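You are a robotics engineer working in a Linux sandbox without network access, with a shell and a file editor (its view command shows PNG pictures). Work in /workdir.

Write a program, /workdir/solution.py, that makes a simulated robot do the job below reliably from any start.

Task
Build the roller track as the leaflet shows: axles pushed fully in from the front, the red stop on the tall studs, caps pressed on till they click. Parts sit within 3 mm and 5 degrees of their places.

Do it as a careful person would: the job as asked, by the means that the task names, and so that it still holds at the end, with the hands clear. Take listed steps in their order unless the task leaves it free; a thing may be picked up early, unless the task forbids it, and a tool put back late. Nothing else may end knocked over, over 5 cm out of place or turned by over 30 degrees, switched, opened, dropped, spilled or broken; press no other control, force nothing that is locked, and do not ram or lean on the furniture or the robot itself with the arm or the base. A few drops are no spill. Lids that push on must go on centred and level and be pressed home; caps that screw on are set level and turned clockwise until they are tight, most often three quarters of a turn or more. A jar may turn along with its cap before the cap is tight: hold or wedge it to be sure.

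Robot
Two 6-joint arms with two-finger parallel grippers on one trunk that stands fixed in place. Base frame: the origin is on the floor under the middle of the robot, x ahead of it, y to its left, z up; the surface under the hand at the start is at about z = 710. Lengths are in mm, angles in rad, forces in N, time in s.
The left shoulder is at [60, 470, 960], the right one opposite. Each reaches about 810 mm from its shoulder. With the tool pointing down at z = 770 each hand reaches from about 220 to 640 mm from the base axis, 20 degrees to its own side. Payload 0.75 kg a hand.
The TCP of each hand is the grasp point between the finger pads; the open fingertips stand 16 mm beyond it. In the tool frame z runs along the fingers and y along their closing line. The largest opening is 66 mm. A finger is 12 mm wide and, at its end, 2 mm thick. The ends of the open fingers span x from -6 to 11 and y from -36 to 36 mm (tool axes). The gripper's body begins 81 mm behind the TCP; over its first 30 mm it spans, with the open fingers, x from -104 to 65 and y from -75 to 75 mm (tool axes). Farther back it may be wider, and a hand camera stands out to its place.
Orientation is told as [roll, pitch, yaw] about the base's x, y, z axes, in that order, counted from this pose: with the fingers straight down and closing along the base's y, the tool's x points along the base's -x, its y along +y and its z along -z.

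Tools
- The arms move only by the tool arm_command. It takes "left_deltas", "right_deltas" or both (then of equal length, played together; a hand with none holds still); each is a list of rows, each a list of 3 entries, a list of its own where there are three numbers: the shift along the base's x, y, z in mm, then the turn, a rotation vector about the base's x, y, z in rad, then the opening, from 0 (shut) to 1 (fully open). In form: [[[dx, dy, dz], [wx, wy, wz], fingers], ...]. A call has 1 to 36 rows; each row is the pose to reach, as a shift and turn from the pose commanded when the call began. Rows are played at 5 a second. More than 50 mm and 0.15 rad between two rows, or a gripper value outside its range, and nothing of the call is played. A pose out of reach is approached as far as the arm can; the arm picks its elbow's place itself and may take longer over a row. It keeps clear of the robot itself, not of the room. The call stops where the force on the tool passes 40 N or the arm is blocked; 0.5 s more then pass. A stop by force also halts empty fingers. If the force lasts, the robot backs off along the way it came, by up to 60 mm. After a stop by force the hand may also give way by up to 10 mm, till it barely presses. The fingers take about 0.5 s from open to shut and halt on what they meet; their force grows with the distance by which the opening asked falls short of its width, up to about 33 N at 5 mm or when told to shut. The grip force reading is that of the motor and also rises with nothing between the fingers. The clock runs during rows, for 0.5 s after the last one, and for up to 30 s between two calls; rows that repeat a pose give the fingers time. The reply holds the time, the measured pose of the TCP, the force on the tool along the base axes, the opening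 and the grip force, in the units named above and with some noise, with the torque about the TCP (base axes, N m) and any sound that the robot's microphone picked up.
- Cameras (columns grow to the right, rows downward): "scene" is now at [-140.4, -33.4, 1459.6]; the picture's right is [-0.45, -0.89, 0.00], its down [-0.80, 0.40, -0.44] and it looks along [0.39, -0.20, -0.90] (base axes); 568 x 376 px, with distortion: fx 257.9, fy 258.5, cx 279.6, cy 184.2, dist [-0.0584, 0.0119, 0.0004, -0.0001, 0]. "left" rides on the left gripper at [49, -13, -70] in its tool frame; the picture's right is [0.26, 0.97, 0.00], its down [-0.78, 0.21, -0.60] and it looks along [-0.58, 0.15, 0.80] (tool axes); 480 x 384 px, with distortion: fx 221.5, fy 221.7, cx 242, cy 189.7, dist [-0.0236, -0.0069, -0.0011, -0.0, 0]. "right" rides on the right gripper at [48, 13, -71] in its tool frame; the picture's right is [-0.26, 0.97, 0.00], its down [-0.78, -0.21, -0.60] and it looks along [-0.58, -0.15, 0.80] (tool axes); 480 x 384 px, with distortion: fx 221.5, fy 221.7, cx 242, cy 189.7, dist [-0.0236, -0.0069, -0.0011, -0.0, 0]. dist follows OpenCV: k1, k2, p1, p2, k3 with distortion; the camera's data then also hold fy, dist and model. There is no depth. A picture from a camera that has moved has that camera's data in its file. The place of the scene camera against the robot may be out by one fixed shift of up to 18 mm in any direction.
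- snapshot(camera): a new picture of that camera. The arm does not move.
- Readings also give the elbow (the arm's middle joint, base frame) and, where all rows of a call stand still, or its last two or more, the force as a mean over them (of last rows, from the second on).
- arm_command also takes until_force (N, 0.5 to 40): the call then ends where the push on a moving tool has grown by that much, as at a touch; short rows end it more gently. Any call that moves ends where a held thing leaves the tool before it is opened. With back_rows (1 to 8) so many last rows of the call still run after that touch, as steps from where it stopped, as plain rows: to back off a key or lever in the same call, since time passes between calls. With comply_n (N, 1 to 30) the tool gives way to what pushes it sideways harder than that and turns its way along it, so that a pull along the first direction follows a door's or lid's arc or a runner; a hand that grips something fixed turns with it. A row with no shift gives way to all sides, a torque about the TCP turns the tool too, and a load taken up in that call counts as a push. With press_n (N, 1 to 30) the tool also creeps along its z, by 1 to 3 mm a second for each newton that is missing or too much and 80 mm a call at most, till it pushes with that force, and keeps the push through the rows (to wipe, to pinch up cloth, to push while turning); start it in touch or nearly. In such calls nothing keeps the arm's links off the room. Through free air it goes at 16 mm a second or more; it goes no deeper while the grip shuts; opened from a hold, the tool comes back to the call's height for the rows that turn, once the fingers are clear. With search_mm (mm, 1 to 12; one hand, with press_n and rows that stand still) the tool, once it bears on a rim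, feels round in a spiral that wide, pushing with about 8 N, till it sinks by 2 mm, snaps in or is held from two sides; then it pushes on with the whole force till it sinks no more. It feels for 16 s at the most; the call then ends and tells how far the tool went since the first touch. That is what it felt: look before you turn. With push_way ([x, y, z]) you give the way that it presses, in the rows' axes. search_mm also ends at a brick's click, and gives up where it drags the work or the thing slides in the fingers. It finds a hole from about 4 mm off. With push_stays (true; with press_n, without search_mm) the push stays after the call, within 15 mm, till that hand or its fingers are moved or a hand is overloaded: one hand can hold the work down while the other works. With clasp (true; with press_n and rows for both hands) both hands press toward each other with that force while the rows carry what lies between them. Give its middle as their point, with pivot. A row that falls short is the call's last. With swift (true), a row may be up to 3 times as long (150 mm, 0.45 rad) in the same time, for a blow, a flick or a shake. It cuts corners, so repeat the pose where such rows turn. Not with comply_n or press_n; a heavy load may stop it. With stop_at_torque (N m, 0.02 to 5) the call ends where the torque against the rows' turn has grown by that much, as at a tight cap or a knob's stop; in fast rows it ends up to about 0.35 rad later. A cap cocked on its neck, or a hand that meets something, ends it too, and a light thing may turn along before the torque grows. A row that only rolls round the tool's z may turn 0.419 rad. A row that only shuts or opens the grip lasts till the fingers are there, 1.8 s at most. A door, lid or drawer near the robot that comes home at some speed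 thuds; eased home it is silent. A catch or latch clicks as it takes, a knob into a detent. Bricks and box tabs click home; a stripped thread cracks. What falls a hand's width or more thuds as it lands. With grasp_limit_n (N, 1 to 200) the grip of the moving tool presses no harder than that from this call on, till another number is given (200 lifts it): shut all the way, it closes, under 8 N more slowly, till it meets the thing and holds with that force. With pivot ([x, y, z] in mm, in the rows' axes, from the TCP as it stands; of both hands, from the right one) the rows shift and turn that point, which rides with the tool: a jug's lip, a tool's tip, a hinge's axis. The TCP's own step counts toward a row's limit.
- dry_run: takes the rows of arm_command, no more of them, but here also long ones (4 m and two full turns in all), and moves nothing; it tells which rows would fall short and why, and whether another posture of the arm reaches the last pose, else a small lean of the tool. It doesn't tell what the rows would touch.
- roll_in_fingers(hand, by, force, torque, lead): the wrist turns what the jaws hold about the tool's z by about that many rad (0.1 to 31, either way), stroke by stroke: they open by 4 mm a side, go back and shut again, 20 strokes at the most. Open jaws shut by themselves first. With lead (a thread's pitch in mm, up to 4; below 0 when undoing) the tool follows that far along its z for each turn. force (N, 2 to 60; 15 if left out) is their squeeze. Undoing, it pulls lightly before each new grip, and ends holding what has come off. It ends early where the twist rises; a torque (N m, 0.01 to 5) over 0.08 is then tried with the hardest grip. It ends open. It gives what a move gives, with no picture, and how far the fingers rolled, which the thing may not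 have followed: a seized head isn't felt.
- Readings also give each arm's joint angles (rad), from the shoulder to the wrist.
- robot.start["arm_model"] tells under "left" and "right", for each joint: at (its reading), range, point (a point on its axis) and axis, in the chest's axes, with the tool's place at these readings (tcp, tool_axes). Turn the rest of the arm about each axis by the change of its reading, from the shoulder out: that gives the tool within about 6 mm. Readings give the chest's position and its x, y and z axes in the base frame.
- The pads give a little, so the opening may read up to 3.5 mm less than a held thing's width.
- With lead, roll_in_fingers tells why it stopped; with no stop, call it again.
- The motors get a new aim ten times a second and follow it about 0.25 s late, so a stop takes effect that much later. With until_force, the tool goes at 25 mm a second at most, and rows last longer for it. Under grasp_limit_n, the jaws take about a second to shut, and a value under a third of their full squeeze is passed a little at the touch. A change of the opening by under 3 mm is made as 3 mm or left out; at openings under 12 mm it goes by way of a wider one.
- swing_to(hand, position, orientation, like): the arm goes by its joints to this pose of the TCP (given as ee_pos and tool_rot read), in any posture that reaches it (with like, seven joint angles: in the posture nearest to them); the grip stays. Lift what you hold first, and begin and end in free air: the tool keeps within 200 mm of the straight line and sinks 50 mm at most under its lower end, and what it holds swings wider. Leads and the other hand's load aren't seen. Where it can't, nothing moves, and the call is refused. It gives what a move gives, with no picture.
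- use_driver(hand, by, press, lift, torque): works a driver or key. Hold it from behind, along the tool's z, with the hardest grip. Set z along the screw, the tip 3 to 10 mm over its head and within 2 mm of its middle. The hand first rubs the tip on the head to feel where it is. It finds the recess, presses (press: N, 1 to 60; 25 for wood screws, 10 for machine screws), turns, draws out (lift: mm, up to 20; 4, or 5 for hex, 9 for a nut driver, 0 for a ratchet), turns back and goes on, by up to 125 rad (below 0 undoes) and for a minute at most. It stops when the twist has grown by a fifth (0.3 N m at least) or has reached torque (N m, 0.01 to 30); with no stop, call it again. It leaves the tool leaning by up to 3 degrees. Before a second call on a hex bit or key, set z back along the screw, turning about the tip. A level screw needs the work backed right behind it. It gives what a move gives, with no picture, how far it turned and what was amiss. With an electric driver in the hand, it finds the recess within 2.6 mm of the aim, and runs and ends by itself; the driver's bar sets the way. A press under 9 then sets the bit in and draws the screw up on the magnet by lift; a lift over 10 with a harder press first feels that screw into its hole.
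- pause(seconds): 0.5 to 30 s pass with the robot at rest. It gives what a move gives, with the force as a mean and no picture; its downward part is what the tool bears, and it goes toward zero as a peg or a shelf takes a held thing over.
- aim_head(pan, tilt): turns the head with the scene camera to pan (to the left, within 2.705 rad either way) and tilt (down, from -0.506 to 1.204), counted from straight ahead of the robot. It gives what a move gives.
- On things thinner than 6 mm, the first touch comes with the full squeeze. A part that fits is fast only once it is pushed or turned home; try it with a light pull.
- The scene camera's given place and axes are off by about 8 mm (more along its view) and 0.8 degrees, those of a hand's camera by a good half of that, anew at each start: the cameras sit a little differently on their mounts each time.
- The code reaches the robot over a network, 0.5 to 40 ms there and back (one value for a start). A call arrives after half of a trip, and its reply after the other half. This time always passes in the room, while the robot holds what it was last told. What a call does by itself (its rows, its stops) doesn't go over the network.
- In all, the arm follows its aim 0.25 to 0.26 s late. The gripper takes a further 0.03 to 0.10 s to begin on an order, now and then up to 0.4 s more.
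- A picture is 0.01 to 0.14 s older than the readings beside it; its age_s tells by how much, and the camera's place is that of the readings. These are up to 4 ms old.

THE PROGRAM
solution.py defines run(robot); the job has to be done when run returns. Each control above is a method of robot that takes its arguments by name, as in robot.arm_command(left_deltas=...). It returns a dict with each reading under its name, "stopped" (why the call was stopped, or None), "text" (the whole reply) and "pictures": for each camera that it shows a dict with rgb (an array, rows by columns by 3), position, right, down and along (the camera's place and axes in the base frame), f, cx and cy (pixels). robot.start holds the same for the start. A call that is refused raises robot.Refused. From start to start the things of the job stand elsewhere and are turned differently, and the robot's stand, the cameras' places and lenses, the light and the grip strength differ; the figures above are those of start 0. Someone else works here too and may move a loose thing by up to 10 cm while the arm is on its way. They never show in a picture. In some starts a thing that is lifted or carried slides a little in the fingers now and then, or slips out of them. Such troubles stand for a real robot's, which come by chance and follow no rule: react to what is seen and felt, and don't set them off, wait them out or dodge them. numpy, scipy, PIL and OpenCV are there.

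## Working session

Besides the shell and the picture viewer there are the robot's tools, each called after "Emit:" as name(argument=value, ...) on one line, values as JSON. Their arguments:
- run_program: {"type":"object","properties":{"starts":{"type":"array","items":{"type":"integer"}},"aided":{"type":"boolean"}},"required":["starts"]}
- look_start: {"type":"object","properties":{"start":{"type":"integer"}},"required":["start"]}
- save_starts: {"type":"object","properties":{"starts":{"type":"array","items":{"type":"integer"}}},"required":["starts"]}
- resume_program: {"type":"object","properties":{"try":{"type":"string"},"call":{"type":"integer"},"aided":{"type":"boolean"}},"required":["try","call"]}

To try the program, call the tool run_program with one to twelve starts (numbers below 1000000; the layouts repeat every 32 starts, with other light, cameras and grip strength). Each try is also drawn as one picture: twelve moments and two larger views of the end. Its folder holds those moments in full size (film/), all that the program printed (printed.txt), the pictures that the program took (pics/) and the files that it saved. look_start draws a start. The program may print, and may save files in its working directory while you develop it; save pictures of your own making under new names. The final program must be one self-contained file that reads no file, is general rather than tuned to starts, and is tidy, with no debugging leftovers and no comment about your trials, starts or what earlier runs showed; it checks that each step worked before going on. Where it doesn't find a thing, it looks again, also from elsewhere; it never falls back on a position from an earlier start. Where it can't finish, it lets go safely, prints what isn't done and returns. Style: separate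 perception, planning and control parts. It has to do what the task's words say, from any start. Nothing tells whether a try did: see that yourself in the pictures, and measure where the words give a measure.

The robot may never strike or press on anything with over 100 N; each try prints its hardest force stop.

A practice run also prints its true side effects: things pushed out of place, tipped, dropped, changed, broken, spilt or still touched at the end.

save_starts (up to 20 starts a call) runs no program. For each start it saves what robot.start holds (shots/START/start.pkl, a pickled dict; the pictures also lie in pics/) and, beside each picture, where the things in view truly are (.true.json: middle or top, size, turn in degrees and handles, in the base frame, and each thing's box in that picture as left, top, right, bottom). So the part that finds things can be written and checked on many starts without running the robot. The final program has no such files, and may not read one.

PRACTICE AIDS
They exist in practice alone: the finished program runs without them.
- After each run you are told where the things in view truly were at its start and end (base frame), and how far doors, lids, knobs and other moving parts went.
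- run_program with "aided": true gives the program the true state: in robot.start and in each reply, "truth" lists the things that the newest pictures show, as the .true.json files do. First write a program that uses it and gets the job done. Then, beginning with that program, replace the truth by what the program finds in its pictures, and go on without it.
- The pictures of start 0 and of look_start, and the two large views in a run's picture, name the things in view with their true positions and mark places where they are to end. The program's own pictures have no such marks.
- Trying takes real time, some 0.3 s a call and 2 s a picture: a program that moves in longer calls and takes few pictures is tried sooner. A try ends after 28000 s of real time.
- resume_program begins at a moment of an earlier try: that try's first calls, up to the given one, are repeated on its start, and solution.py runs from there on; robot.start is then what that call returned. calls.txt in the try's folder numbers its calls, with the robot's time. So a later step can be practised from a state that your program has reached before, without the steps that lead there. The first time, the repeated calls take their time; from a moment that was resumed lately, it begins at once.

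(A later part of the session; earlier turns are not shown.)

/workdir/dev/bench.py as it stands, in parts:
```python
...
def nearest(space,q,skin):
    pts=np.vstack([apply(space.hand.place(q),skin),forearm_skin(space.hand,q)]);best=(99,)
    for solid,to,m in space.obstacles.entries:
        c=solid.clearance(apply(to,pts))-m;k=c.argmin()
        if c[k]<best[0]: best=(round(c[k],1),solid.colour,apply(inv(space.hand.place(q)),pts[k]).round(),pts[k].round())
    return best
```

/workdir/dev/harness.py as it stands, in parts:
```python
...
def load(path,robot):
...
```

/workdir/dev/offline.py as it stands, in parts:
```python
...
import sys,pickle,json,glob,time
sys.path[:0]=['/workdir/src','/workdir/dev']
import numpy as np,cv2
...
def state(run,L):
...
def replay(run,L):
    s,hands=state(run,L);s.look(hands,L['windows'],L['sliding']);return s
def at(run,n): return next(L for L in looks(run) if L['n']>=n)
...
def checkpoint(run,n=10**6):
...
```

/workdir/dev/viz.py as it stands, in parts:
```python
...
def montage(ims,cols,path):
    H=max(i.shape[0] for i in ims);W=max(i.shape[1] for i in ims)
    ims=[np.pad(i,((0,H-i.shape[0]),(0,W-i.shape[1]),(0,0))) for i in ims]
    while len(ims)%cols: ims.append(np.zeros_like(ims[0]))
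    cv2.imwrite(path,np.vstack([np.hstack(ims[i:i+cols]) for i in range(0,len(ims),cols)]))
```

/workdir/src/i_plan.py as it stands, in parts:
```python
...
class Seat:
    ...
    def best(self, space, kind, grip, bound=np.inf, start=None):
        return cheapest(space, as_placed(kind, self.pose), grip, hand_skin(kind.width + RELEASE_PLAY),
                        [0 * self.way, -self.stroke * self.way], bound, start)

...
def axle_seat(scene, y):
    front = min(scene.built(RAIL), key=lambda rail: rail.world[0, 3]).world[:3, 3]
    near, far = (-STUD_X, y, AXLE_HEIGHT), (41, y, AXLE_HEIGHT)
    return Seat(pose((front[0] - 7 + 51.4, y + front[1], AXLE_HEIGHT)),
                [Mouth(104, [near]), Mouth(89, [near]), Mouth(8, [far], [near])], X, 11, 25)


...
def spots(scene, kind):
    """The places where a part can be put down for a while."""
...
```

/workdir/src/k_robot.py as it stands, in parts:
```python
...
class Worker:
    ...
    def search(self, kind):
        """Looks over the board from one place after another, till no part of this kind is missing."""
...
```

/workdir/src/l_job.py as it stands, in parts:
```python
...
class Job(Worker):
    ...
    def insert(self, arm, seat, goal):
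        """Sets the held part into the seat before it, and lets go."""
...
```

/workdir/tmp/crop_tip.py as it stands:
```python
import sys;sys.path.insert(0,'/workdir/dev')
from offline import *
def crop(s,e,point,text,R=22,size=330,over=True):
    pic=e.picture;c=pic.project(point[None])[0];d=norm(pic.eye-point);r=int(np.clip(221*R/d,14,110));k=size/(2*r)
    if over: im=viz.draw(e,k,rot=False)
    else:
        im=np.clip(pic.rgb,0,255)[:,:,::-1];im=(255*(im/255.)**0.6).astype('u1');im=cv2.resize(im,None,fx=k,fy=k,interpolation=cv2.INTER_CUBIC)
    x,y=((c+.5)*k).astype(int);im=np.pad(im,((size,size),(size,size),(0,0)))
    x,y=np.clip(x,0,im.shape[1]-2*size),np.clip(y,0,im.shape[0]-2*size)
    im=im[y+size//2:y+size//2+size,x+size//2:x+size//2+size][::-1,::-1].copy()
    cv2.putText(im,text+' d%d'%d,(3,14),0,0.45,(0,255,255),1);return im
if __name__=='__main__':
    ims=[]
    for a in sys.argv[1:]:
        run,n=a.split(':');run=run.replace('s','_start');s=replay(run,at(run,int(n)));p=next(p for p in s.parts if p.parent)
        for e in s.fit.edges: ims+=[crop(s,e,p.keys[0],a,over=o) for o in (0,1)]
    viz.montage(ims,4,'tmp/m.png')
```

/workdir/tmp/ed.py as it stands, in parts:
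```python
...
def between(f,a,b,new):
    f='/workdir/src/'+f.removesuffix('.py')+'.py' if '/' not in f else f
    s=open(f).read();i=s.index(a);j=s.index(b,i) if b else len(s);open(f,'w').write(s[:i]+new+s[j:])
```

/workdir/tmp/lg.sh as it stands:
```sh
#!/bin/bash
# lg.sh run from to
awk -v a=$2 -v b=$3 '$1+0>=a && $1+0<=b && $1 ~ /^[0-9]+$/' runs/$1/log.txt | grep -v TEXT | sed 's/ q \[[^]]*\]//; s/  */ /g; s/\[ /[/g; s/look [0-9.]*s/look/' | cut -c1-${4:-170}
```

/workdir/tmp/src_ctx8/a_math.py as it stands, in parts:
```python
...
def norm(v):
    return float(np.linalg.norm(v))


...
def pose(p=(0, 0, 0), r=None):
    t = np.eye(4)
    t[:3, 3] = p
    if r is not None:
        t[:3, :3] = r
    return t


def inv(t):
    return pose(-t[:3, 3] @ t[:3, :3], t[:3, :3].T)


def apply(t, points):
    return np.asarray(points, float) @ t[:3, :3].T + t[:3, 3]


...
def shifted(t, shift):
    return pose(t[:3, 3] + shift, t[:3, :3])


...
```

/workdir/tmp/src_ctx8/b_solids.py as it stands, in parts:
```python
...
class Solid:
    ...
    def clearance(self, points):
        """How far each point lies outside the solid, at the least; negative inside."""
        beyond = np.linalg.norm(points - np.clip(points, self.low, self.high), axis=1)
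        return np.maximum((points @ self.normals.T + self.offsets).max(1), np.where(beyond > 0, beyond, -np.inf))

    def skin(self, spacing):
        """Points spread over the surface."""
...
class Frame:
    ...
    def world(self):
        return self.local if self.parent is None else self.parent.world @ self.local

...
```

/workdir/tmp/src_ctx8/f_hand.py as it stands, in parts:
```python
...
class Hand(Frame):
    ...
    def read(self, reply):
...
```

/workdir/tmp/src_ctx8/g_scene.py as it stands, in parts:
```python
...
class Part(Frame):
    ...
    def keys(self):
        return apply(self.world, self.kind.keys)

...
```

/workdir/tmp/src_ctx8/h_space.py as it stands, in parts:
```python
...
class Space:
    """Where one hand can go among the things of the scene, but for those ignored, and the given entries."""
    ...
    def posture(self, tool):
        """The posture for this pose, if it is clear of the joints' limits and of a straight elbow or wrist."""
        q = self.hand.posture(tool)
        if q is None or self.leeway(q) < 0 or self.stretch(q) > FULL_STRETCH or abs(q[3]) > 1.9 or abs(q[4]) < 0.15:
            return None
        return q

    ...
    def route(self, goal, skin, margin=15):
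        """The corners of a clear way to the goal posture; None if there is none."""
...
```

View /workdir/tmp/m.png

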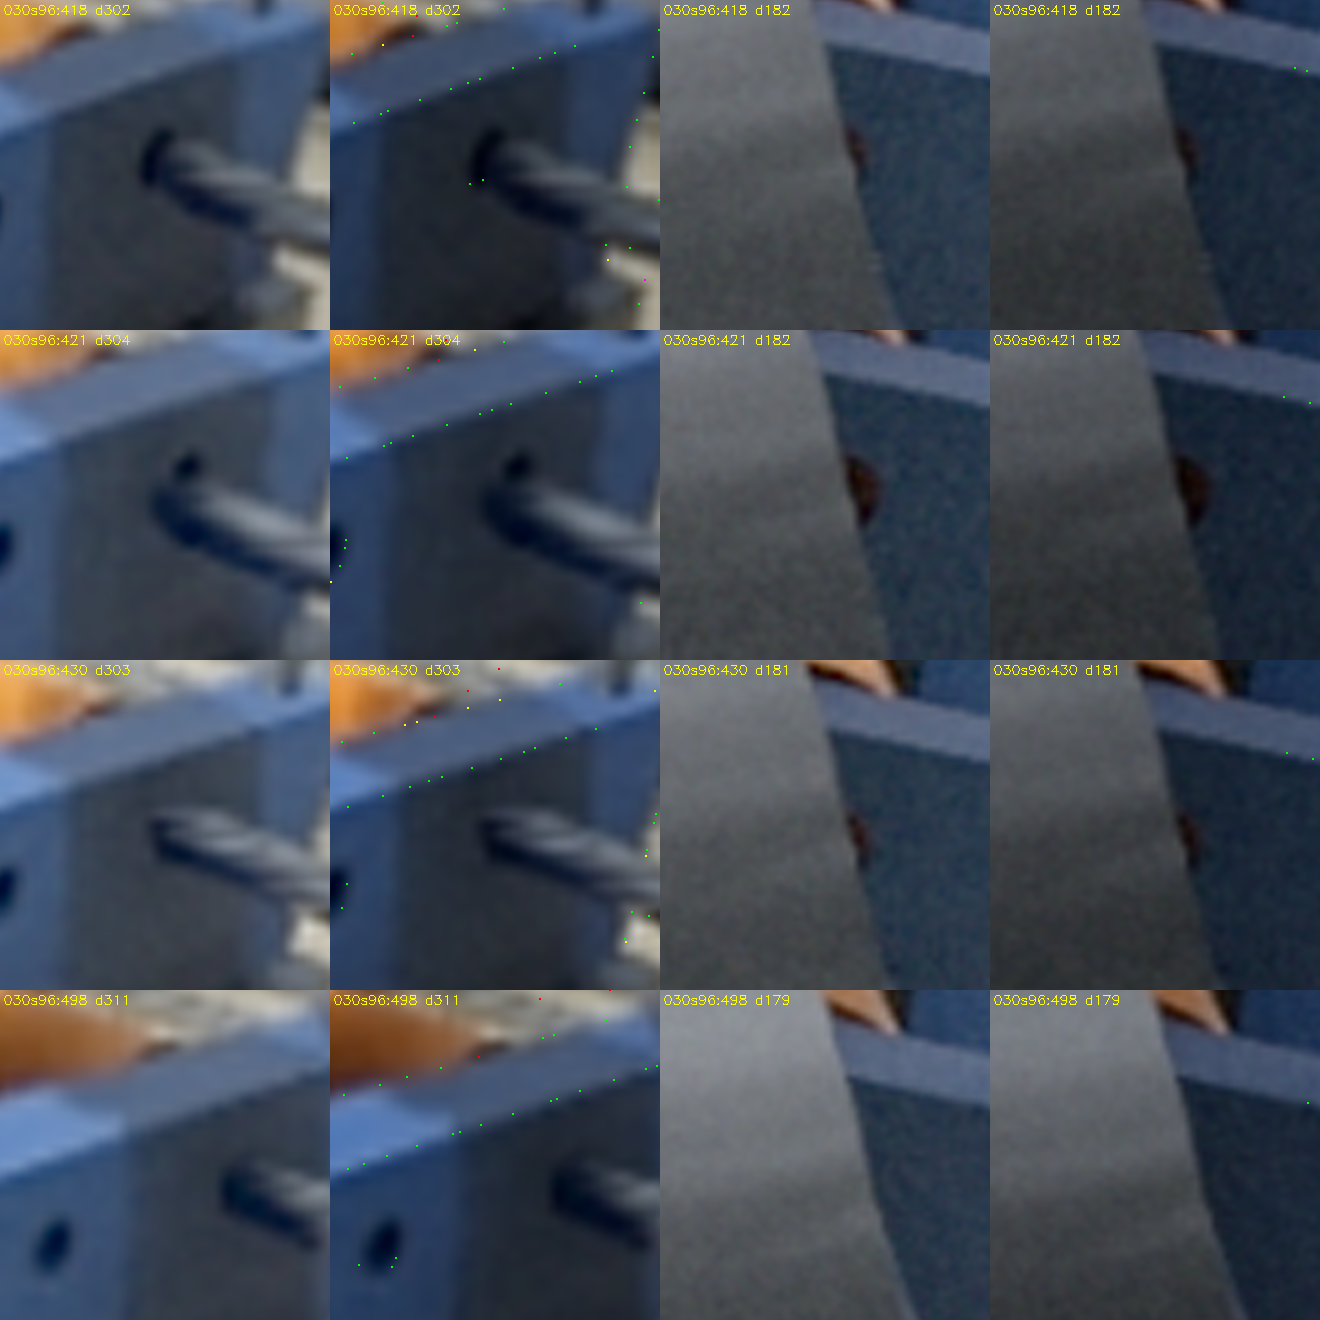

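```bash
cd /workdir; cat > tmp/crop_ex.py <<'EOF'
import sys;sys.path[:0]=['/workdir/dev','/workdir/tmp']
from offline import *
from crop_tip import crop
ims=[]
for a in sys.argv[1:]:
    run,n=a.split(':');run=run.replace('s','_start');s=replay(run,at(run,int(n)));p=next(p for p in s.parts if p.parent)
    e=s.fit.edges[1-s.hands.index(p.parent)]
    ims+=[crop(s,e,p.world[:3,3],a,R=75,size=440,over=True)]
    print(a,apply(p.local,p.kind.keys[0]),apply(p.local,(-59,0,0)))
viz.montage(ims,3,'tmp/m.png')
EOF
python3 tmp/crop_ex.py 030s96:402 030s96:443 030s96:481 030s96:405 030s96:446 030s96:484; cat dev/viz.py | head -30
```

```text
030s96:402 [-120.2   -5.1    8.7] [ 2.2 -0.3  9. ]
030s96:443 [-120.3   -5.5    8.2] [ 2.1 -0.3  9.3]
030s96:481 [-119.4   -2.3   -0.2] [ 2.7 -0.1  8.7]
030s96:405 [-120.2   -4.3    8.8] [ 2.2 -0.3  9.1]
030s96:446 [-120.3   -4.9    8.1] [ 2.1 -0.3  9.3]
030s96:484 [-119.6   -1.     0.7] [ 2.6 -0.2  8.8]
from d_vision import *
def draw(edges,k=2,rot=True,text=''):
    im=np.clip(edges.picture.rgb,0,255)[:,:,::-1];im=(255*(im/255.)**0.75).astype('u1');im=cv2.resize(im,None,fx=k,fy=k,interpolation=cv2.INTER_CUBIC)
    res=edges.residual
    px=edges.found+edges.normal*res[:,None]
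    for p,q,r in zip(px,edges.quality,res):
        c=(0,0,255) if q==0 else (0,255,0) if abs(r)<0.5 else (0,255,255) if abs(r)<1 else (255,0,255)
        x,y=((p+.5)*k-.5).round().astype(int)
        if 0<=y<im.shape[0] and 0<=x<im.shape[1]: im[y:y+(2 if k>1.4 else 1),x:x+(2 if k>1.4 else 1)]=c
    if rot and im.shape[1]==int(round(480*k)): im=im[::-1,::-1].copy()
    cv2.putText(im,text,(3,14),0,0.5,(0,255,255),1)
    return im
def montage(ims,cols,path):
    H=max(i.shape[0] for i in ims);W=max(i.shape[1] for i in ims)
    ims=[np.pad(i,((0,H-i.shape[0]),(0,W-i.shape[1]),(0,0))) for i in ims]
    while len(ims)%cols: ims.append(np.zeros_like(ims[0]))
    cv2.imwrite(path,np.vstack([np.hstack(ims[i:i+cols]) for i in range(0,len(ims),cols)]))
```

View /workdir/tmp/m.png

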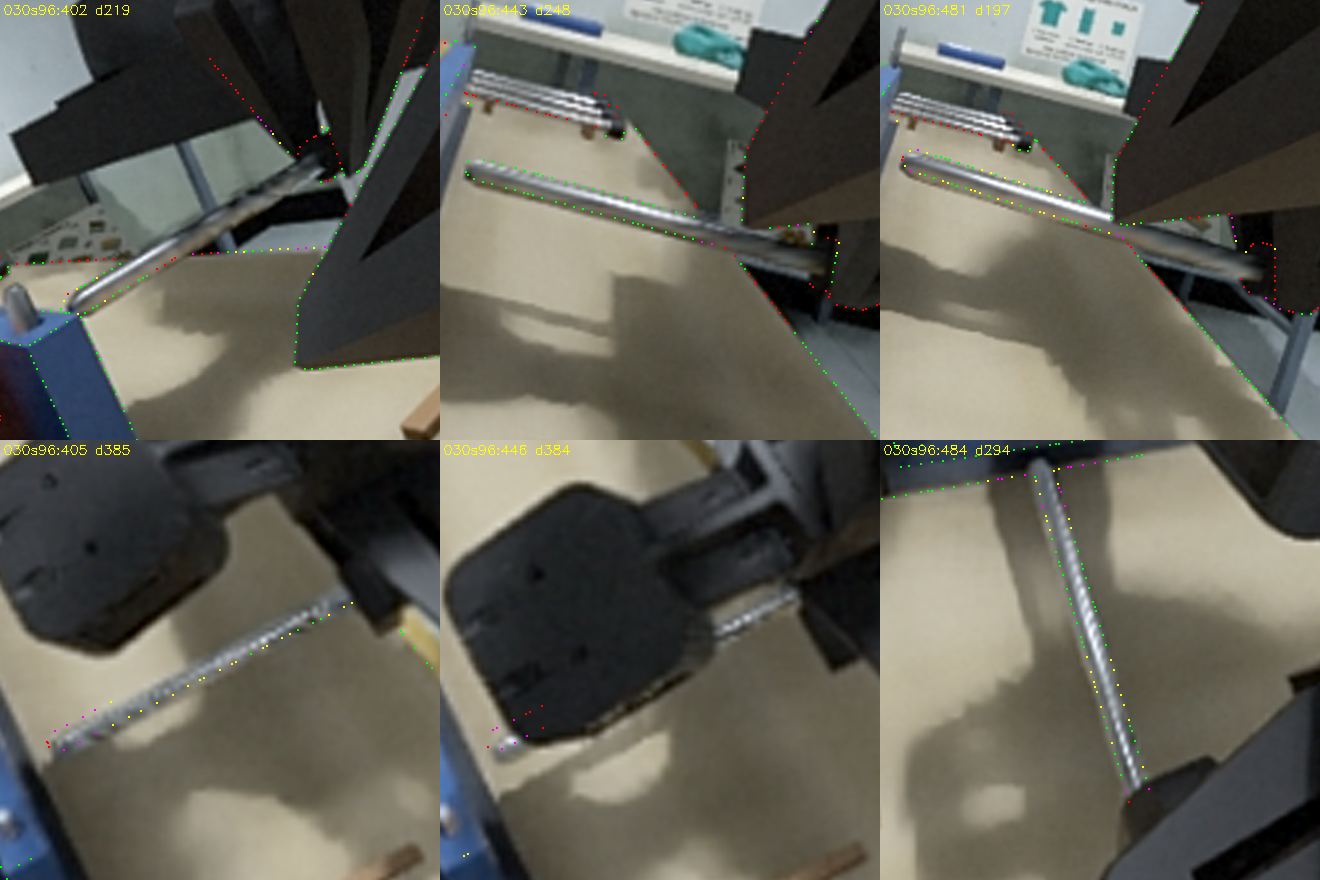

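```bash
cd /workdir; cat > tmp/ex_tab.py <<'EOF'
import sys,re,numpy as np
for run in sys.argv[1:]:
    print('==',run);out='';k=0
    for l in open('runs/%s/log.txt'%run):
        v=[np.array(x.split(),float) for x in re.findall(r'\[([^\],]*)\]',l)] if 'examined' in l or 'fetch' in l else None
        if '=== step' in l and 'axle' in l: out+='\n'+l.split()[4]+':'
        if 'examined' in l:
            k+=1;out+=' (%s d%d y%.1f z%.1f)'%(l.split()[3],np.linalg.norm(v[0]),v[1][1],v[1][2])+('' if k%2 else ' |')
        if 'BLOCKED axle' in l: out+=' B'+l.split()[4]
        if 'TROUBLE' in l and out and 'axle' in l: out+='\n   '
    print(out[1:])
EOF
python3 tmp/ex_tab.py 030_start{35,73,85,96,115,141}
```

```text
== 030_start35
10: (34/0.68 d189 y-1.6 z10.1) (43/0.49 d301 y-1.3 z10.4) | B104 B104
    (35/0.57 d189 y-2.8 z5.8) (27/0.81 d483 y-2.6 z6.0) | B104 B104
    (36/0.64 d186 y-2.8 z0.8) (30/0.60 d302 y-2.3 z1.0) | B104
11: (41/0.17 d150 y-3.8 z23.3) (65/0.78 d298 y-4.1 z21.3) | B104 B104
    (53/0.79 d147 y-2.8 z7.0) (68/0.94 d252 y-2.5 z8.5) | B104 B104
    (66/0.74 d189 y-2.6 z1.8) (64/0.89 d241 y-2.3 z3.4) | B104
12: (45/0.73 d148 y-2.4 z9.8) (65/0.88 d299 y-2.0 z10.2) |
13: (43/0.63 d148 y-3.3 z10.2) (69/0.90 d300 y-2.8 z10.6) | B104 B104
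    (41/0.73 d148 y-3.6 z7.6) (74/0.92 d299 y-3.0 z8.1) | B104 B104
    (64/0.78 d189 y-3.7 z5.8) (69/0.97 d300 y-3.4 z6.8) | B104 B104
    (75/0.72 d148 y-3.3 z2.0) (87/0.84 d240 y-2.9 z3.5) | B104 B104
    (42/0.79 d149 y-3.6 z1.4) B104
14: (43/0.77 d149 y-2.8 z8.4) | (67/1.00 d300 y-2.5 z9.0)
15: (72/0.51 d149 y-1.2 z8.2) | (85/0.87 d240 y-1.0 z9.3) B104 B104
    (80/0.33 d151 y-3.2 z6.2) | (74/0.78 d241 y-2.9 z7.2) B104 B8 B8 B8
== 030_start73
10: (56/0.88 d295 y-0.9 z9.0) (56/0.77 d300 y-0.5 z9.4) |
11: (68/0.69 d189 y-1.9 z8.3) (79/0.95 d300 y-1.9 z9.3) |
12: (67/0.75 d188 y-2.7 z9.1) (72/0.93 d300 y-2.7 z10.0) |
13: (26/0.42 d148 y-1.6 z5.4) (70/0.86 d242 y-1.5 z6.7) | B104
14: (35/0.69 d150 y-2.5 z7.3) (73/0.84 d237 y-2.5 z8.5) |
15: (26/0.42 d150 y-2.5 z7.6) (64/0.62 d240 y-2.2 z8.8) |
== 030_start85
10: (76/0.61 d188 y-2.3 z9.2) (75/0.93 d299 y-1.9 z10.0) | B104 B104
    (53/0.91 d299 y-2.5 z7.4) (39/0.69 d300 y-2.0 z7.7) | B104 B104
    (59/0.86 d237 y-2.3 z6.7) (9/0.44 d481 y-2.3 z6.7) |
11: (71/0.80 d186 y-2.2 z9.2) (74/0.92 d299 y-1.9 z10.1) |
12: (70/0.67 d187 y-2.5 z10.1) (61/0.97 d300 y-2.3 z10.9) | B8
13: (28/0.50 d149 y-1.4 z7.7) (65/0.85 d239 y-0.9 z9.4) |
14: (29/0.62 d148 y-1.1 z7.0) (73/0.77 d240 y-0.6 z8.6) |
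15: (64/0.84 d151 y-2.2 z10.8) (72/0.89 d243 y-2.2 z11.7) |
== 030_start96
10: (36/0.67 d187 y-5.1 z8.7) (33/0.76 d379 y-4.3 z8.8) | B104 B104
    (61/0.87 d240 y-5.5 z8.2) (11/0.09 d378 y-4.9 z8.1) | B104 B104
    (70/0.81 d184 y-2.3 z-0.2) (66/0.95 d298 y-1.0 z0.7) |
11: (35/0.60 d148 y-1.7 z9.1) (52/0.98 d383 y-0.9 z9.9) |
12: (40/0.70 d148 y-2.6 z11.3) (63/0.86 d300 y-1.6 z12.0) |
13: (40/0.62 d149 y-2.9 z9.9) (56/0.82 d301 y-1.9 z10.7) | B8 B8
14: (40/0.65 d149 y-2.9 z8.3) (64/0.84 d300 y-1.7 z8.9) |
15: (48/0.73 d151 y-2.0 z14.3) (65/0.86 d299 y-1.7 z15.0) | B104 B104
    (73/0.85 d192 y-3.1 z17.1) (72/0.96 d299 y-2.6 z18.0) | B8 B8
== 030_start115
10: (53/0.94 d297 y-0.2 z7.2) (49/0.84 d300 y0.0 z7.6) |
11: (71/0.83 d189 y-1.0 z8.4) (59/0.98 d299 y-1.3 z9.1) |
12: (94/0.84 d186 y-0.2 z7.9) (80/0.88 d236 y-0.3 z9.0) |
13: (92/0.84 d189 y-0.3 z14.0) (73/0.93 d244 y-0.6 z14.7) |
14: (87/0.85 d186 y-0.8 z9.1) (71/0.86 d244 y-0.8 z10.0) |
15: (90/0.86 d187 y-2.2 z8.1) (74/0.92 d241 y-2.0 z9.5) |
== 030_start141
10: (47/0.34 d300 y-1.6 z8.1) (57/0.49 d299 y-1.1 z8.6) |
11: (69/0.78 d191 y-3.0 z17.6) (73/0.82 d299 y-3.1 z18.6) |
12: (70/0.73 d188 y-2.7 z12.8) (65/0.92 d299 y-2.2 z13.9) |
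13: (42/0.67 d190 y-2.3 z12.6) (74/0.91 d300 y-2.2 z13.6) |
14: (56/0.80 d187 y-1.6 z9.0) (65/0.89 d299 y-1.5 z10.0) |
   
    (45/0.18 d199 y-1.2 z13.1) (60/0.80 d297 y-1.3 z11.4) | B104 B104
    (90/0.14 d239 y-4.2 z22.7) (51/0.24 d380 y-4.0 z24.2) | B104 B104
    (37/0.05 d190 y-3.7 z28.6) (67/0.42 d298 y-3.8 z28.0) | B89 B89 B89 B89
    (70/0.04 d148 y-4.9 z20.1) (75/0.19 d238 y-4.9 z19.9) | B89 B89 B8 B8 B8 B8
   
   
   
```

```bash
cd /workdir; grep -al TRUTH runs/*/log.txt; grep -a "TRUTH\|BLOCK\|examined" runs/029_start35/log.txt | sed -n 1,24p | cut -c1-150; python3 - <<'EOF'
import json
d=json.load(open('/workdir/shots/0/pics/000_scene.true.json'))
print([t for t in d['things'] if 'axle' in t['name']][0])
EOF
sed -n 120,200p dev/harness.py
```

```text
runs/025_start33/log.txt
runs/026_start35/log.txt
runs/027_start33/log.txt
runs/028_start33/log.txt
runs/029_start35/log.txt
 513  630.0 TRUTH true-est [-0.8  1.5  2.3] yaw -90.0 tilt 90 z [25.6 44.6] est yaw -0.4 pitch -1.4 z 33.4
 517  639.4 TRUTH true-est [-0.9  1.6 -0.3] yaw -90.0 tilt 91 z [31.7 55.7] est yaw -0.2 pitch 1.6 z 44.0
 517  639.4 examined 30/0.60 [ 71.2 169.6  44.7] [-117.1   -1.3   10. ]
 520  646.2 TRUTH true-est [-1.6  0.9  0.6] yaw -90.0 tilt 91 z [31.7 55.7] est yaw -0.1 pitch 1.6 z 43.1
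 520  646.2 examined 51/1.00 [ 65.4 159.4 246.8] [-117.2   -0.8   10.3]
 524  655.8 TRUTH true-est [-1.6  1.1  0.4] yaw -89.0 tilt 90 z [30.7 52.7] est yaw -0.0 pitch 0.1 z 41.4
 527  656.9 TRUTH true-est [-1.   0.9  0.4] yaw -89.0 tilt 89 z [29.8 52.8] est yaw 0.0 pitch -0.4 z 41.4
 530  658.0 TRUTH true-est [-1.6  1.   0.7] yaw -89.0 tilt 89 z [30.8 53.8] est yaw -0.0 pitch -0.3 z 42.1
 533  662.8 TRUTH true-est [-1.   0.3  0.3] yaw -89.0 tilt 89 z [31.8 53.8] est yaw 0.2 pitch -0.2 z 42.6
 536  663.8 TRUTH true-est [-0.5  0.1 -0.3] yaw -89.0 tilt 89 z [30.8 53.8] est yaw 0.2 pitch -0.1 z 42.1
 539  664.9 TRUTH true-est [-1.2  0.  -0.3] yaw -89.0 tilt 89 z [30.8 52.8] est yaw 0.2 pitch -0.1 z 42.1
 542  669.7 TRUTH true-est [-2.5  0.5  0.6] yaw -90.0 tilt 90 z [31.8 52.8] est yaw -0.2 pitch -0.2 z 41.2
 545  671.0 TRUTH true-est [-2.  -0.2  0.2] yaw -89.0 tilt 90 z [31.8 52.8] est yaw 0.3 pitch -0.2 z 41.6
 548  672.4 TRUTH true-est [-1.8  0.2  0.5] yaw -89.0 tilt 89 z [30.8 53.8] est yaw 0.5 pitch -0.0 z 42.3
 551  674.6 TRUTH true-est [-2.1  0.5 -0.3] yaw -89.0 tilt 89 z [30. 54.] est yaw 0.5 pitch -0.0 z 42.3
 554  675.8 TRUTH true-est [-1.8  0.6 -0.4] yaw -90.0 tilt 89 z [30.1 53.1] est yaw 0.2 pitch 0.0 z 41.6
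 557  680.7 TRUTH true-est [-2.6  1.1  0.7] yaw -90.0 tilt 89 z [30.2 53.2] est yaw 0.0 pitch -0.3 z 41.5
 560  681.8 TRUTH true-est [-1.9  0.2  0.8] yaw -90.0 tilt 90 z [31.2 53.2] est yaw -0.0 pitch -0.2 z 41.4
 590  705.5 TRUTH true-est [-1.5  2.6  2.5] yaw -90.0 tilt 90 z [26.3 45.3] est yaw -0.8 pitch -1.2 z 33.8
 596  726.2 TRUTH true-est [0.5 2.4 0.5] yaw -90.0 tilt 91 z [34.1 55.1] est yaw -0.5 pitch 1.3 z 44.6
 596  726.2 examined 36/0.61 [ 57.4 134.8  35.8] [-117.1   -2.7   10.2]
 599  739.0 TRUTH true-est [0.1 1.8 1. ] yaw -90.0 tilt 91 z [33. 54.] est yaw -0.4 pitch 1.1 z 43.0
 599  739.0 examined 67/0.96 [ -1.6 169.6 247.2] [-117.4   -2.5   11.2]
 603  746.5 TRUTH true-est [ 0.2  2.7 -0. ] yaw -89.0 tilt 90 z [33.9 52.9] est yaw 0.1 pitch 0.1 z 42.9
{'name': 'headed axle', 'centre': [354.0, -470.0, 734.0], 'size': [16.0, 16.0, 127.0], 'yaw': -90.0, 'tilt': 90, 'foot_top_z': [725.0, 743.0], 'box': [318, 108, 338, 134]}
except Exception as e: say('threads',e)
def find_checkpoint(robot):
    t=robot.start['time']
    for d in sorted(glob.glob('/workdir/runs/*/ck/index.txt'),reverse=True):
        for l in open(d):
            n,tt,k,q=l.split()
            if abs(float(tt)-t)<60 and q==str(robot.start.get('right_joint angles')).replace(' ','')+str(robot.start.get('left_joint angles')).replace(' ',''): return os.path.dirname(d)+'/%04d.pkl'%int(n),int(k)
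def steps(robot,Job,first=None,last=99):
    k0=0
    if robot.start.get('time',1)>0: path,k0=find_checkpoint(robot);w=load(path,robot);say('resumed',path)
    else: w=Job(robot)
    todo=[(kind,step,a,c) for _,kind,step,turns in w.stages() for c,a in enumerate(turns)]
    for k,(kind,step,a,c) in enumerate(todo):
        if k0<=k<=last and (first is None or k==0 or k in first):
            say('=== step',k,step.__name__,np.array(a))
            if reason:=w.persist(step,*a):
                say('FAILED',k,reason);builtins._print('FAILED',k,reason[:80])
                if k==0 or kind and len(w.scene.built(kind))<=c: break
            r=robot.pause(seconds=0.5);w.scene.read(r);save(w,'%s; resume call %d'%(step.__name__,STATE['n']))
            open('ck/index.txt','a').write('%d %f %d %s\n'%(STATE['n'],r['time'],k+1,(str(r['right_joint angles'])+str(r['left_joint angles'])).replace(' ','')))
    say('=== retire',w.persist(w.retire))
    return w
```

```bash
cd /workdir; cat > tmp/tr_tab.py <<'EOF'
import sys,re,numpy as np
for run in sys.argv[1:]:
    print('==',run);acc=[];ex=None;L=open('runs/%s/log.txt'%run).read().split('\n')
    for i,l in enumerate(L):
        if 'examined' in l: ex=np.array(re.findall(r'\[([^\],]*)\]',l)[1].split(),float);acc=[]
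        if 'TRUTH' in l and ex is not None:
            v=np.array(re.findall(r'\[([^\],]*)\]',l)[0].split(),float);w=l.split()
            acc.append(np.r_[v,(float(w[w.index('yaw')+1])+90)-float(w[w.index('est')+2]),float(w[w.index('tilt')+1])-90-float(w[w.index('pitch')+1])])
        if re.search(r'move r (36|20|24) miss',l) and acc and ex is not None and abs(float(re.findall(r'miss \[ *([-\d.]+)',l)[0]))<99 and len(acc)>1:
            b=any('BLOCKED' in k for k in L[i:i+7]);m=np.mean(acc[-3:],0)
            print(l.split()[0],'in hand',ex[1:],'true-est xyz',m[:3].round(1),'yaw,pitch',m[3:].round(1),'BLOCKED' if b else 'in');acc=[]
            if not b: ex=None
EOF
python3 tmp/tr_tab.py 028_start33 029_start35 | head -30
```

```text
== 028_start33
501 in hand [ -0.2 -19.6] true-est xyz [-0.2  0.9 -0.5] yaw,pitch [-0.   0.9] in
578 in hand [-0.5  7.1] true-est xyz [-0.4 -1.2 -0.5] yaw,pitch [-0.6 -0.7] in
656 in hand [-1.5  8. ] true-est xyz [ 0.1 -0.6 -1. ] yaw,pitch [ 0.  -0.4] in
== 029_start35
531 in hand [-0.8 10.3] true-est xyz [-1.4  1.   0.5] yaw,pitch [ 1.  -0.5] in
610 in hand [-2.5 11.2] true-est xyz [0.  2.1 0. ] yaw,pitch [1. 0.] BLOCKED
619 in hand [-2.5 11.2] true-est xyz [-0.1  1.8  0.8] yaw,pitch [0.8 1. ] BLOCKED
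628 in hand [-2.5 11.2] true-est xyz [0.3 1.7 1.7] yaw,pitch [1. 2.] BLOCKED
637 in hand [-2.5 11.2] true-est xyz [0.2 1.6 2.9] yaw,pitch [0.4 2.9] BLOCKED
667 in hand [-2.8  4.3] true-est xyz [0.2 2.  0.1] yaw,pitch [1. 0.] BLOCKED
679 in hand [-2.8  4.3] true-est xyz [0.  1.8 1.1] yaw,pitch [0.9 1. ] BLOCKED
688 in hand [-2.8  4.3] true-est xyz [-0.2  1.8  2. ] yaw,pitch [0.9 1.9] BLOCKED
697 in hand [-2.8  4.3] true-est xyz [-0.2  2.   2.4] yaw,pitch [1.  2.7] BLOCKED
724 in hand [-3.6 -3.3] true-est xyz [ 0.1  1.3 -0.4] yaw,pitch [1.9 0. ] BLOCKED
733 in hand [-3.6 -3.3] true-est xyz [-0.6  1.5 -0.1] yaw,pitch [ 1.9 -0.1] BLOCKED
742 in hand [-3.6 -3.3] true-est xyz [-0.3  1.1  0.2] yaw,pitch [1.7 0.5] BLOCKED
751 in hand [-3.6 -3.3] true-est xyz [-0.4  0.9  0.7] yaw,pitch [1.7 0.8] BLOCKED
778 in hand [-3.  -5.7] true-est xyz [-0.5  1.2 -0.6] yaw,pitch [ 1.8 -0.1] BLOCKED
787 in hand [-3.  -5.7] true-est xyz [-0.6  0.7 -0.1] yaw,pitch [1.6 0.3] in
869 in hand [-1.3 12.1] true-est xyz [ 0.4  1.3 -0.1] yaw,pitch [ 1.  -0.1] in
945 in hand [-1.3  8.8] true-est xyz [-0.9  1.3  0.5] yaw,pitch [0.8 0.1] in
```

```bash
cd /workdir; tmp/lg.sh 030_start141 812 860 165 | grep -v "register" | sed 's/ l \[[^]]*\]//; s/ r \[[^]]*\]//' | cut -c1-130; echo; tmp/lg.sh 030_start78 350 392 140 | grep -v "register\| look "
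```

```text
 812 1002.1 look kit 985/0.76
 812 1002.1 keys [-0.5 -1.2 -2.1 -0.5 -0.9 -1.9]
 812 1002.1 keys [-98. -1.2 -2.1 -98. -0.9 -1.9]
 813 1003.2 move r 1 miss [-0. 0.2 -0.4 0. 0. -0. ] F [-4.8, -4.9, 1.5] w 14.4
 815 1003.2 look kit 955/0.76
 815 1003.2 keys [0. -1. -1.6 0. -0.8 -1.4]
 815 1003.2 keys [-92. -1. -1.6 -92. -0.8 -1.4]
 816 1011.2 move r 36 miss [-1.1 0.1 -1.2 -0. -0. -0.4] F [-2.6, -3.8, 1.9] w 14.4
 818 1011.2 look kit 887/0.77
 818 1011.2 keys [-0.3 -0.5 -1. -0.3 -0.1 -1.1]
 818 1011.2 keys [-82.8 -0.5 -1. -82.8 -0.1 -1.1]
 819 1012.5 move r 2 miss [-1.1 -0.5 -0.8 0.2 0. 0.2] F [-5.4, -4.6, 0.8] w 14.4
 821 1012.5 look kit 832/0.78
 821 1012.5 keys [-1.1 -0.3 -0.9 -1.1 -0.5 -0.8]
 822 1013.9 move r 3 miss [-0.2 -1.1 -1.7 0.1 0.1 -0. ] F [-5.9, -4.7, 1.0] w 14.4
 824 1013.9 look kit 760/0.77
 824 1013.9 keys [-0.8 -0.6 -1.1 -0.8 -0.7 -1.1]
 825 1016.0 move r 6 miss [-1.5 -1. -0.9 -0.1 0. 0.3] F [-5.5, -4.9, 0.3] w 14.4
 827 1016.0 look kit 801/0.70
 827 1016.0 keys [-1.1 -1.5 -1.4 -1.1 -1.5 -1.6]
 828 1017.2 move r 2 miss [-0.4 -0.4 -1.5 -0.1 0. -0.1] F [-7.0, -5.4, -0.5] w 14.4
 830 1017.2 look kit 817/0.68
 830 1017.2 keys [-0.8 -1.1 -1.6 -0.8 -1. -1.5]
 830 1017.2 keys [-11.8 -1.1 -1.6 -11.8 -1. -1.5]
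 831 1025.4 move r 36 miss [-0.1 -0.9 -1.2 -0.2 0.3 -0.3] F [-6.2, -5.3, 0.1] w 14.4
 833 1025.4 look kit 940/0.66
 833 1025.4 keys [-0.6 -1.2 -2.5 -0.6 -0.9 -2. ]
 833 1025.4 keys [-2.1 -1.2 -2.5 -2.1 -0.9 -2. ]
 834 1026.5 move r 1 miss [0.4 -1.1 -0.8 -0.1 0.2 -0. ] F [-2.7, -1.8, -6.3] w 14.4
 836 1026.5 look kit 962/0.63
 836 1026.5 keys [0.3 -0.9 -1.2 0.3 -0.8 -1. ]
 838 1029.1 move r 4 miss [1.1 0.1 2. 0. -0.2 0. ] F [-1.8, -0.9, -3.3] w 23.4
 841 1030.5 look kit 1382/0.71
 841 1030.5 relocate axle 50 0.26 -> 50 0.24 score 0.68 [0.7 -5.1 -0.7] [-0.2 -0.7 5.2]
 841 1030.5 keys [2.3 1.8 3. 2.3 0.9 3.1]
 841 1030.5 placed axle 50/0.26 [-2.3 3.5]
 842 1033.9 move r 9 miss [0.2 0.3 1.1 0. -0.3 0.2] F [7.2, 4.0, -1.2] w 65.9
 843 1033.9 look kit 1101/0.86
 843 1033.9 TROUBLE 0 the axle did not stay in its place
 843 1033.9 fetch 2.4 right [-14.4 64.5 42.5] None
 844 1036.8 move r 8 miss [1.1 -0.2 1.3 0.1 -0.2 0.2] F [5.5, 3.8, -2.1] w 65.9
 845 1036.8 look kit 835/0.68
 845 1036.8 target axle 36/0.75 [0.6 -0.1 1. ]
 846 1038.0 move r 2 miss [-0.2 -0.7 0.1 0.1 -0.1 -0.1] F [-5.6, -4.1, 1.5] w 65.9
 847 1038.0 look kit 779/0.72
 847 1038.0 target axle 39/0.74 [0.4 -0.5 1. ]
 848 1039.3 move r 3 miss [0.6 -0. -1.1 0.1 0.2 0.1] F [-4.8, -4.0, 1.4] w 28.1
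 849 1039.3 look kit 487/0.64
 849 1039.3 close 39/0.67 [0. -0.1 -0.9]
 850 1040.2 move r 1 miss [-0.6 -0.4 -1.1 0.2 0.1 -0.2] F [-5.0, -3.3, 1.8] w 28.1
 851 1040.2 look kit 501/0.63
 851 1040.2 close 49/0.49 [-0.7 -0.5 -0.7]
 853 1042.5 move r 3 miss [-3.1 -1.3 -16.1 -0.9 0.8 -0.3] F [7.6, 6.0, -17.9] w 14.4
 854 1042.5 look kit 434/0.45 axle [-1.5 -1. -0. -0.1 0.9 0.8] 44/0.45
 854 1042.5 approach 2.0
 855 1055.4 move l 26 miss [-0.4 -0. -0.5 0.1 0.1 -0.4] F [5.2, -2.2, 1.9] w 65.9
 856 1058.1 STOPPED arm_command stopped in row 8 (right hand): the held thing left the tool; the commanded pose is now the measure
 856 1058.1 TROUBLE 1 the axle slipped out of the fingers
 858 1064.0 move r 19 miss [3.7 3.9 10.7 0.5 0.7 -0.1] F [-0.4, -1.1, -2.7] w 65.9
 860 1064.8 look kit 940/0.55
 860 1064.8 seek axle [-59.9 117.9 5.7] 0.87
 860 1064.8 axle [-59. 121.8 6.8] 33 0.3

 350 431.1 == checkpoint roller; resume call 350 cpu 67
 350 431.1 === step 10 axle [-105.]
 350 431.1 fetch 5.3 right [38.1 -215.9 11.8] None
 351 438.8 move r 23 miss [-0.9 -1.3 0.5 -0.3 -0.1 -0.3] F [-3.7, -1.8, 1.6] w 66.0
 352 438.8 target axle 76/0.91 [0.3 0.4 -0.2]
 353 439.8 move r 2 miss [3.2 2.3 4.5 0.3 -0.9 -0.5] F [3.8, 1.5, 5.5] w 66.0
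 354 439.8 target axle 83/0.88 [0.2 0.4 -0.5]
 355 441.1 move r 3 miss [-0.9 1.5 0.9 0.1 0.1 -0.1] F [2.0, 0.6, 1.7] w 28.1
 356 441.1 close 83/0.90 [-0.3 1.6 0.4]
 357 442.1 move r 2 miss [-0.7 1. 0.3 -0.1 0.1 0.4] F [-0.7, 2.0, 7.6] w 27.9
 358 442.1 close 81/0.78 [-0.3 0.7 0.1]
 360 444.3 move r 3 miss [-0.9 -1.7 -0.6 0.1 -0.1 -0.3] F [4.2, 1.6, -4.4] w 14.5
 361 444.3 approach 4.0
 362 449.4 move l 21 miss [1.6 0.5 0.1 0.4 -0.2 0.2] F [4.9, -3.0, 2.0] w 66.0
 363 456.8 move r 33 miss [0.5 -0. -2.4 0. 0.3 0.1] F [-1.3, -4.2, 2.0] w 14.5
 365 466.4 move l 38 miss [0.7 -1.9 -0. 0. 0. 0.3] F [-8.5, 7.9, 0.9] w 66.0
 367 466.4 examined 39/0.69 [119.3 116. 86. ] [126.5 2. 8.3]
 368 469.4 move l 6 miss [1.9 0.4 6.2 -0.1 -0.5 0.2] F [1.4, -0.1, -2.7] w 66.0
 370 469.4 examined 63/0.95 [96.8 97.3 204.2] [126.5 1.9 8.5]
 370 469.4 approach 3.7
 371 477.7 move l 36 miss [-1. 0.7 -0.5 0.4 0.1 0.3] F [5.2, -2.6, 2.4] w 66.0
 371 477.7 TROUBLE 0 no clear way was found
 371 477.7 approach 6.3
 372 478.7 move r 1 miss [-0.1 -0.9 -0.5 -0.3 0.1 -0.1] F [-0.2, -0.2, -4.5] w 14.5
 374 488.2 move l 38 miss [0.4 -1.3 -0.4 -0. -0. 0. ] F [-8.5, 7.4, 1.8] w 66.0
 376 488.2 examined 36/0.69 [117.6 114.9 84.2] [126.4 2.1 8.5]
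 377 494.9 move l 25 miss [1.6 -0.9 5.3 -0.6 -0.9 -0.2] F [6.1, -5.8, -0.6] w 66.0
 379 494.9 examined 82/0.98 [0.1 136.6 200.2] [126.5 1.9 9.1]
 379 494.9 approach 5.6
 380 499.2 move l 16 miss [0.6 0.8 -0.3 0. 0.2 -0.1] F [5.7, -2.1, 0.5] w 66.0
 380 499.2 TROUBLE 1 no clear way was found
 380 499.2 approach 7.5
 381 500.5 move r 3 miss [1.3 0.2 0.2 -0. -0.2 -0.1] F [2.2, 5.6, -3.9] w 14.5
 383 510.7 move l 41 miss [-1. 0.6 -2.7 0.3 0.3 -0.2] F [-4.8, 4.9, 3.1] w 66.0
 385 510.7 examined 25/0.52 [55.1 135.6 34.1] [127. 2.2 7.2]
 386 515.3 move l 14 miss [-0.7 -0.3 -2.1 -0. 0.2 0.2] F [-8.5, 10.6, -1.8] w 66.0
 388 515.3 examined 62/0.89 [96. 96.7 195.5] [127. 1.8 8.5]
 388 515.3 approach 8.4
 389 523.7 move l 36 miss [-0.7 0.1 -0.6 0.2 0.2 -0. ] F [5.3, -2.1, 1.6] w 66.0
 389 523.7 TROUBLE 2 no clear way was found
 389 523.7 approach 7.5
 390 524.8 move r 1 miss [0.4 -1.6 -1. -0. 0.1 -0. ] F [-2.2, -5.0, 0.7] w 14.5
 392 534.5 move l 38 miss [-0.4 0.2 -1.3 -0.1 0. 0.2] F [-7.6, 7.2, 1.1] w 66.0
```

```bash
cd /workdir; cat src/b_solids.py | sed -n 75,108p; cat > tmp/c5.py <<'EOF'
import sys;sys.path.insert(0,'/workdir/dev')
from bench import *
for run,n,y in (('030_start78',370,-105),('030_start85',376,None),('030_start35',35,None)):
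    job=checkpoint(run,n);s,_=state(run,at(run,n));job.scene=s
    for a,h in zip(job.arms,s.hands): a.hand=h;a.scene=s
    arm=job.carrier
    if not arm: print(run,'no load');continue
    part=s.load(arm.hand);grip=inv(part.local);print(run,part.kind.name,part.world[:3,3],arm.hand.q)
    for seat in [axle_seat(s,y)] if y else spots(s,part.kind):
        cost,goal=seat.best(Space(s,arm.hand),part.kind,grip,start=arm.hand.q)
        if goal is None: continue
        q=arm.hand.posture(shifted(goal,-seat.stroke*seat.way)@grip);sp=Space(s,arm.hand);skin=job.skin(arm)
        print(seat.pose[:3,3],'cost %.1f'%cost,q,'start',sp.clearance(arm.hand.q,skin),nearest(sp,arm.hand.q,skin),'goal',sp.clearance(q,skin),nearest(sp,q,skin),sp.route(q,skin) is not None)
        print([round(sp.clearance(k,skin),1) for k in sp.between(arm.hand.q,q,30,0.2)])
EOF
python3 tmp/c5.py 2>&1 | sed 's/np.float64//g' | cut -c1-330; tmp/lg.sh 030_start85 366 384 140 | grep -v "register\| look "
```

```text
def turned(axis, profile, centre, colour, traced=True):
    """A round solid; the profile lists (place along the axis, radius)."""
    sides = 24 if max(r for _, r in profile) > 6 else 12
    u = unit(np.cross(axis, Z if abs(axis[2]) < 0.5 else X))
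    angles = np.arange(sides) * 2 * np.pi / sides
    ring = (np.outer(np.cos(angles), u) + np.outer(np.sin(angles), np.cross(axis, u))) / np.sinc(1 / sides)
    return Solid(np.vstack([ring * r + axis * s for s, r in profile]) + centre, colour, traced)


def hole(normal, radius, centre):
    """The dark mouth of a hole, as a thin disc on a face."""
    return turned(normal, [(-0.05, radius), (0.05, radius)], centre, "hole")


class Frame:
    """A rigid thing. Its pose in its parent is known to within cov; with no cov it is taken as exact."""

    def __init__(self, local, cov=None, parent=None, solids=()):
        self.local, self.cov, self.parent, self.solids = local, cov, parent, solids

    @property
    def world(self):
        return self.local if self.parent is None else self.parent.world @ self.local

    @property
    def lineage(self):
        return [self] + (self.parent.lineage if self.parent else [])

    def freedom(self):
        """The frame that this estimate places, and how a step of the estimate moves that frame."""
        return self, np.eye(6)

    def nudge(self, step):
        self.local = nudged(self.local, step)
030_start78 axle [-132.    96.6   41.1] [ 1.2  0.6  1.7 -0.2  1.1 -1.9]
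[ -14.9 -105.1   42.2] cost 3.6 [ 0.9  0.3  2.4 -0.3  0.7 -2.1] start 1.5025076934844606 ((13.3), 'blue', array([126.,   3.,   9.]), array([-69.,  95.,  42.])) goal 1.8505356546878318 ((14.0), 'blue', array([126.,   3.,   9.]), array([ -69., -107.,   42.])) False
[(1.6), (-0.5), (-3.2), (-3.2), (-0.3), (2.6), (1.9)]
030_start85 no load
030_start35 cap [ 82.6 175.   35.9] [ 0.6  1.1  1.   0.5  0.4 -0.7]
[-84.    0.    8.5] cost 51.3 [ 0.3  0.8  1.5  0.8  1.2 -2.2] start 1.7795277608144318 ((1.8), 'steel', array([ 23.,  14., -34.]), array([ 45., 147.,  56.])) goal 1.58221678919692 ((1.6), 'black', array([ 70., -15., -62.]), array([-22., -77.,  35.])) True
[(-0.4), (-5.9), (-3.6), (-5.9), (-6.0), (-6.0), (-5.9), (-4.1), (1.6)]
[-84.   60.    8.5] cost 51.2 [ 0.4  0.9  1.4  0.8  1.1 -2.1] start 1.7795277608144318 ((1.8), 'steel', array([ 23.,  14., -34.]), array([ 45., 147.,  56.])) goal 7.928206109262391 ((7.9), 'blue', array([-6., 15.,  4.]), array([-98.,  54.,  41.])) True
[(-0.3), (-5.8), (-5.9), (-4.6), (-3.8), (-5.9), (-3.6), (7.9)]
[-84.  -60.    8.5] cost 48.6 [ 0.2  0.8  1.6  0.7  1.2 -2.3] start 1.7795277608144318 ((1.8), 'steel', array([ 23.,  14., -34.]), array([ 45., 147.,  56.])) goal -0.39425577931424627 ((-0.4), 'steel', array([ 36.,  12., -82.]), array([ -50., -142.,   73.])) True
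[(-1.9), (-3.9), (-3.0), (-6.0), (-5.9), (-5.9), (-5.9), (-5.7), (-5.7), (-3.5), (-0.4)]
[-84.  120.    8.5] cost 74.8 [ 0.5  1.   1.3  0.8  1.1 -2. ] start 1.7795277608144318 ((1.8), 'steel', array([ 23.,  14., -34.]), array([ 45., 147.,  56.])) goal -0.48876537180156276 ((-0.5), 'black', array([ 70., -15., -62.]), array([-22.,  43.,  35.])) True
[(3.3), (-4.9), (-5.8), (-5.9), (-6.0), (-3.0), (-0.5)]
[ -84.  -120.     8.5] cost 62.7 [ 0.2  1.   1.2  0.3  1.6 -2.7] start 1.7795277608144318 ((1.8), 'steel', array([ 23.,  14., -34.]), array([ 45., 147.,  56.])) goal -0.7966544891878229 ((-0.8), 'black', array([ 70., -28., -68.]), array([  22., -128.,   39.])) True
[(-2.4), (-3.5), (-5.8), (-6.0), (-5.9), (-6.0), (-5.9), (-5.8), (-5.9), (-5.3), (-4.4), (-0.8)]
 366 493.3 keys [-3.6 1.3 15.5 -3.6 1.2 15.5]
 367 494.6 move l 2 miss [-2.2 -0.7 -0.3 0. 0. -0.1] F [-3.4, 5.3, 2.1] w 28.9
 369 494.6 keys [-2.1 -0.6 -0.1 -2.1 -0.8 -0.5]
 370 495.6 move l 1 miss [-1.1 0. -0.1 -0.1 0.2 -0.1] F [-3.7, 5.0, 1.8] w 28.9
 372 495.6 keys [-1.4 -0.1 0.4 -1.4 -0.2 -0.1]
 374 498.4 move l 3 miss [1.4 -1.3 0.6 -0.2 0. 0.3] F [3.9, -5.9, -3.4] w 36.9
 377 499.8 fetch 13.6 right [-130.5 198.8 15.1] None
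 377 499.8 TROUBLE 0 no clear way was found
 378 502.4 move l 3 miss [0.6 -1.6 1.6 -0.2 0. -0.3] F [4.4, -6.2, -3.2] w 65.9
 379 503.5 move l 3 miss [0.4 -0.9 1.5 0. 0. 0. ] F [3.7, -6.4, -3.0] w 65.9
 380 504.7 move l 3 miss [0.4 -0.3 2.5 -0.1 -0.2 -0.1] F [4.0, -6.0, -2.5] w 65.9
 381 505.8 move r 3 miss [-1.2 -1.1 -0. 0.1 -0.3 0.1] F [-9.6, -7.0, -2.8] w 65.5
 381 505.8 TROUBLE 1 a place is out of reach
 382 507.1 move l 3 miss [-1.1 -0.9 1.8 0.1 0.1 -0.1] F [-0.1, -1.5, -2.9] w 65.9
 383 508.2 move l 3 miss [-0.6 -0. 2. -0.2 0.1 -0.2] F [-0.9, 1.4, -3.4] w 65.9
 383 508.2 fetch 18.0 right [-130.5 198.8 15.1] None
 384 515.8 move l 18 miss [-1. -1. 0.8 0.2 0.1 -0.3] F [4.8, -2.4, 1.3] w 65.9
```

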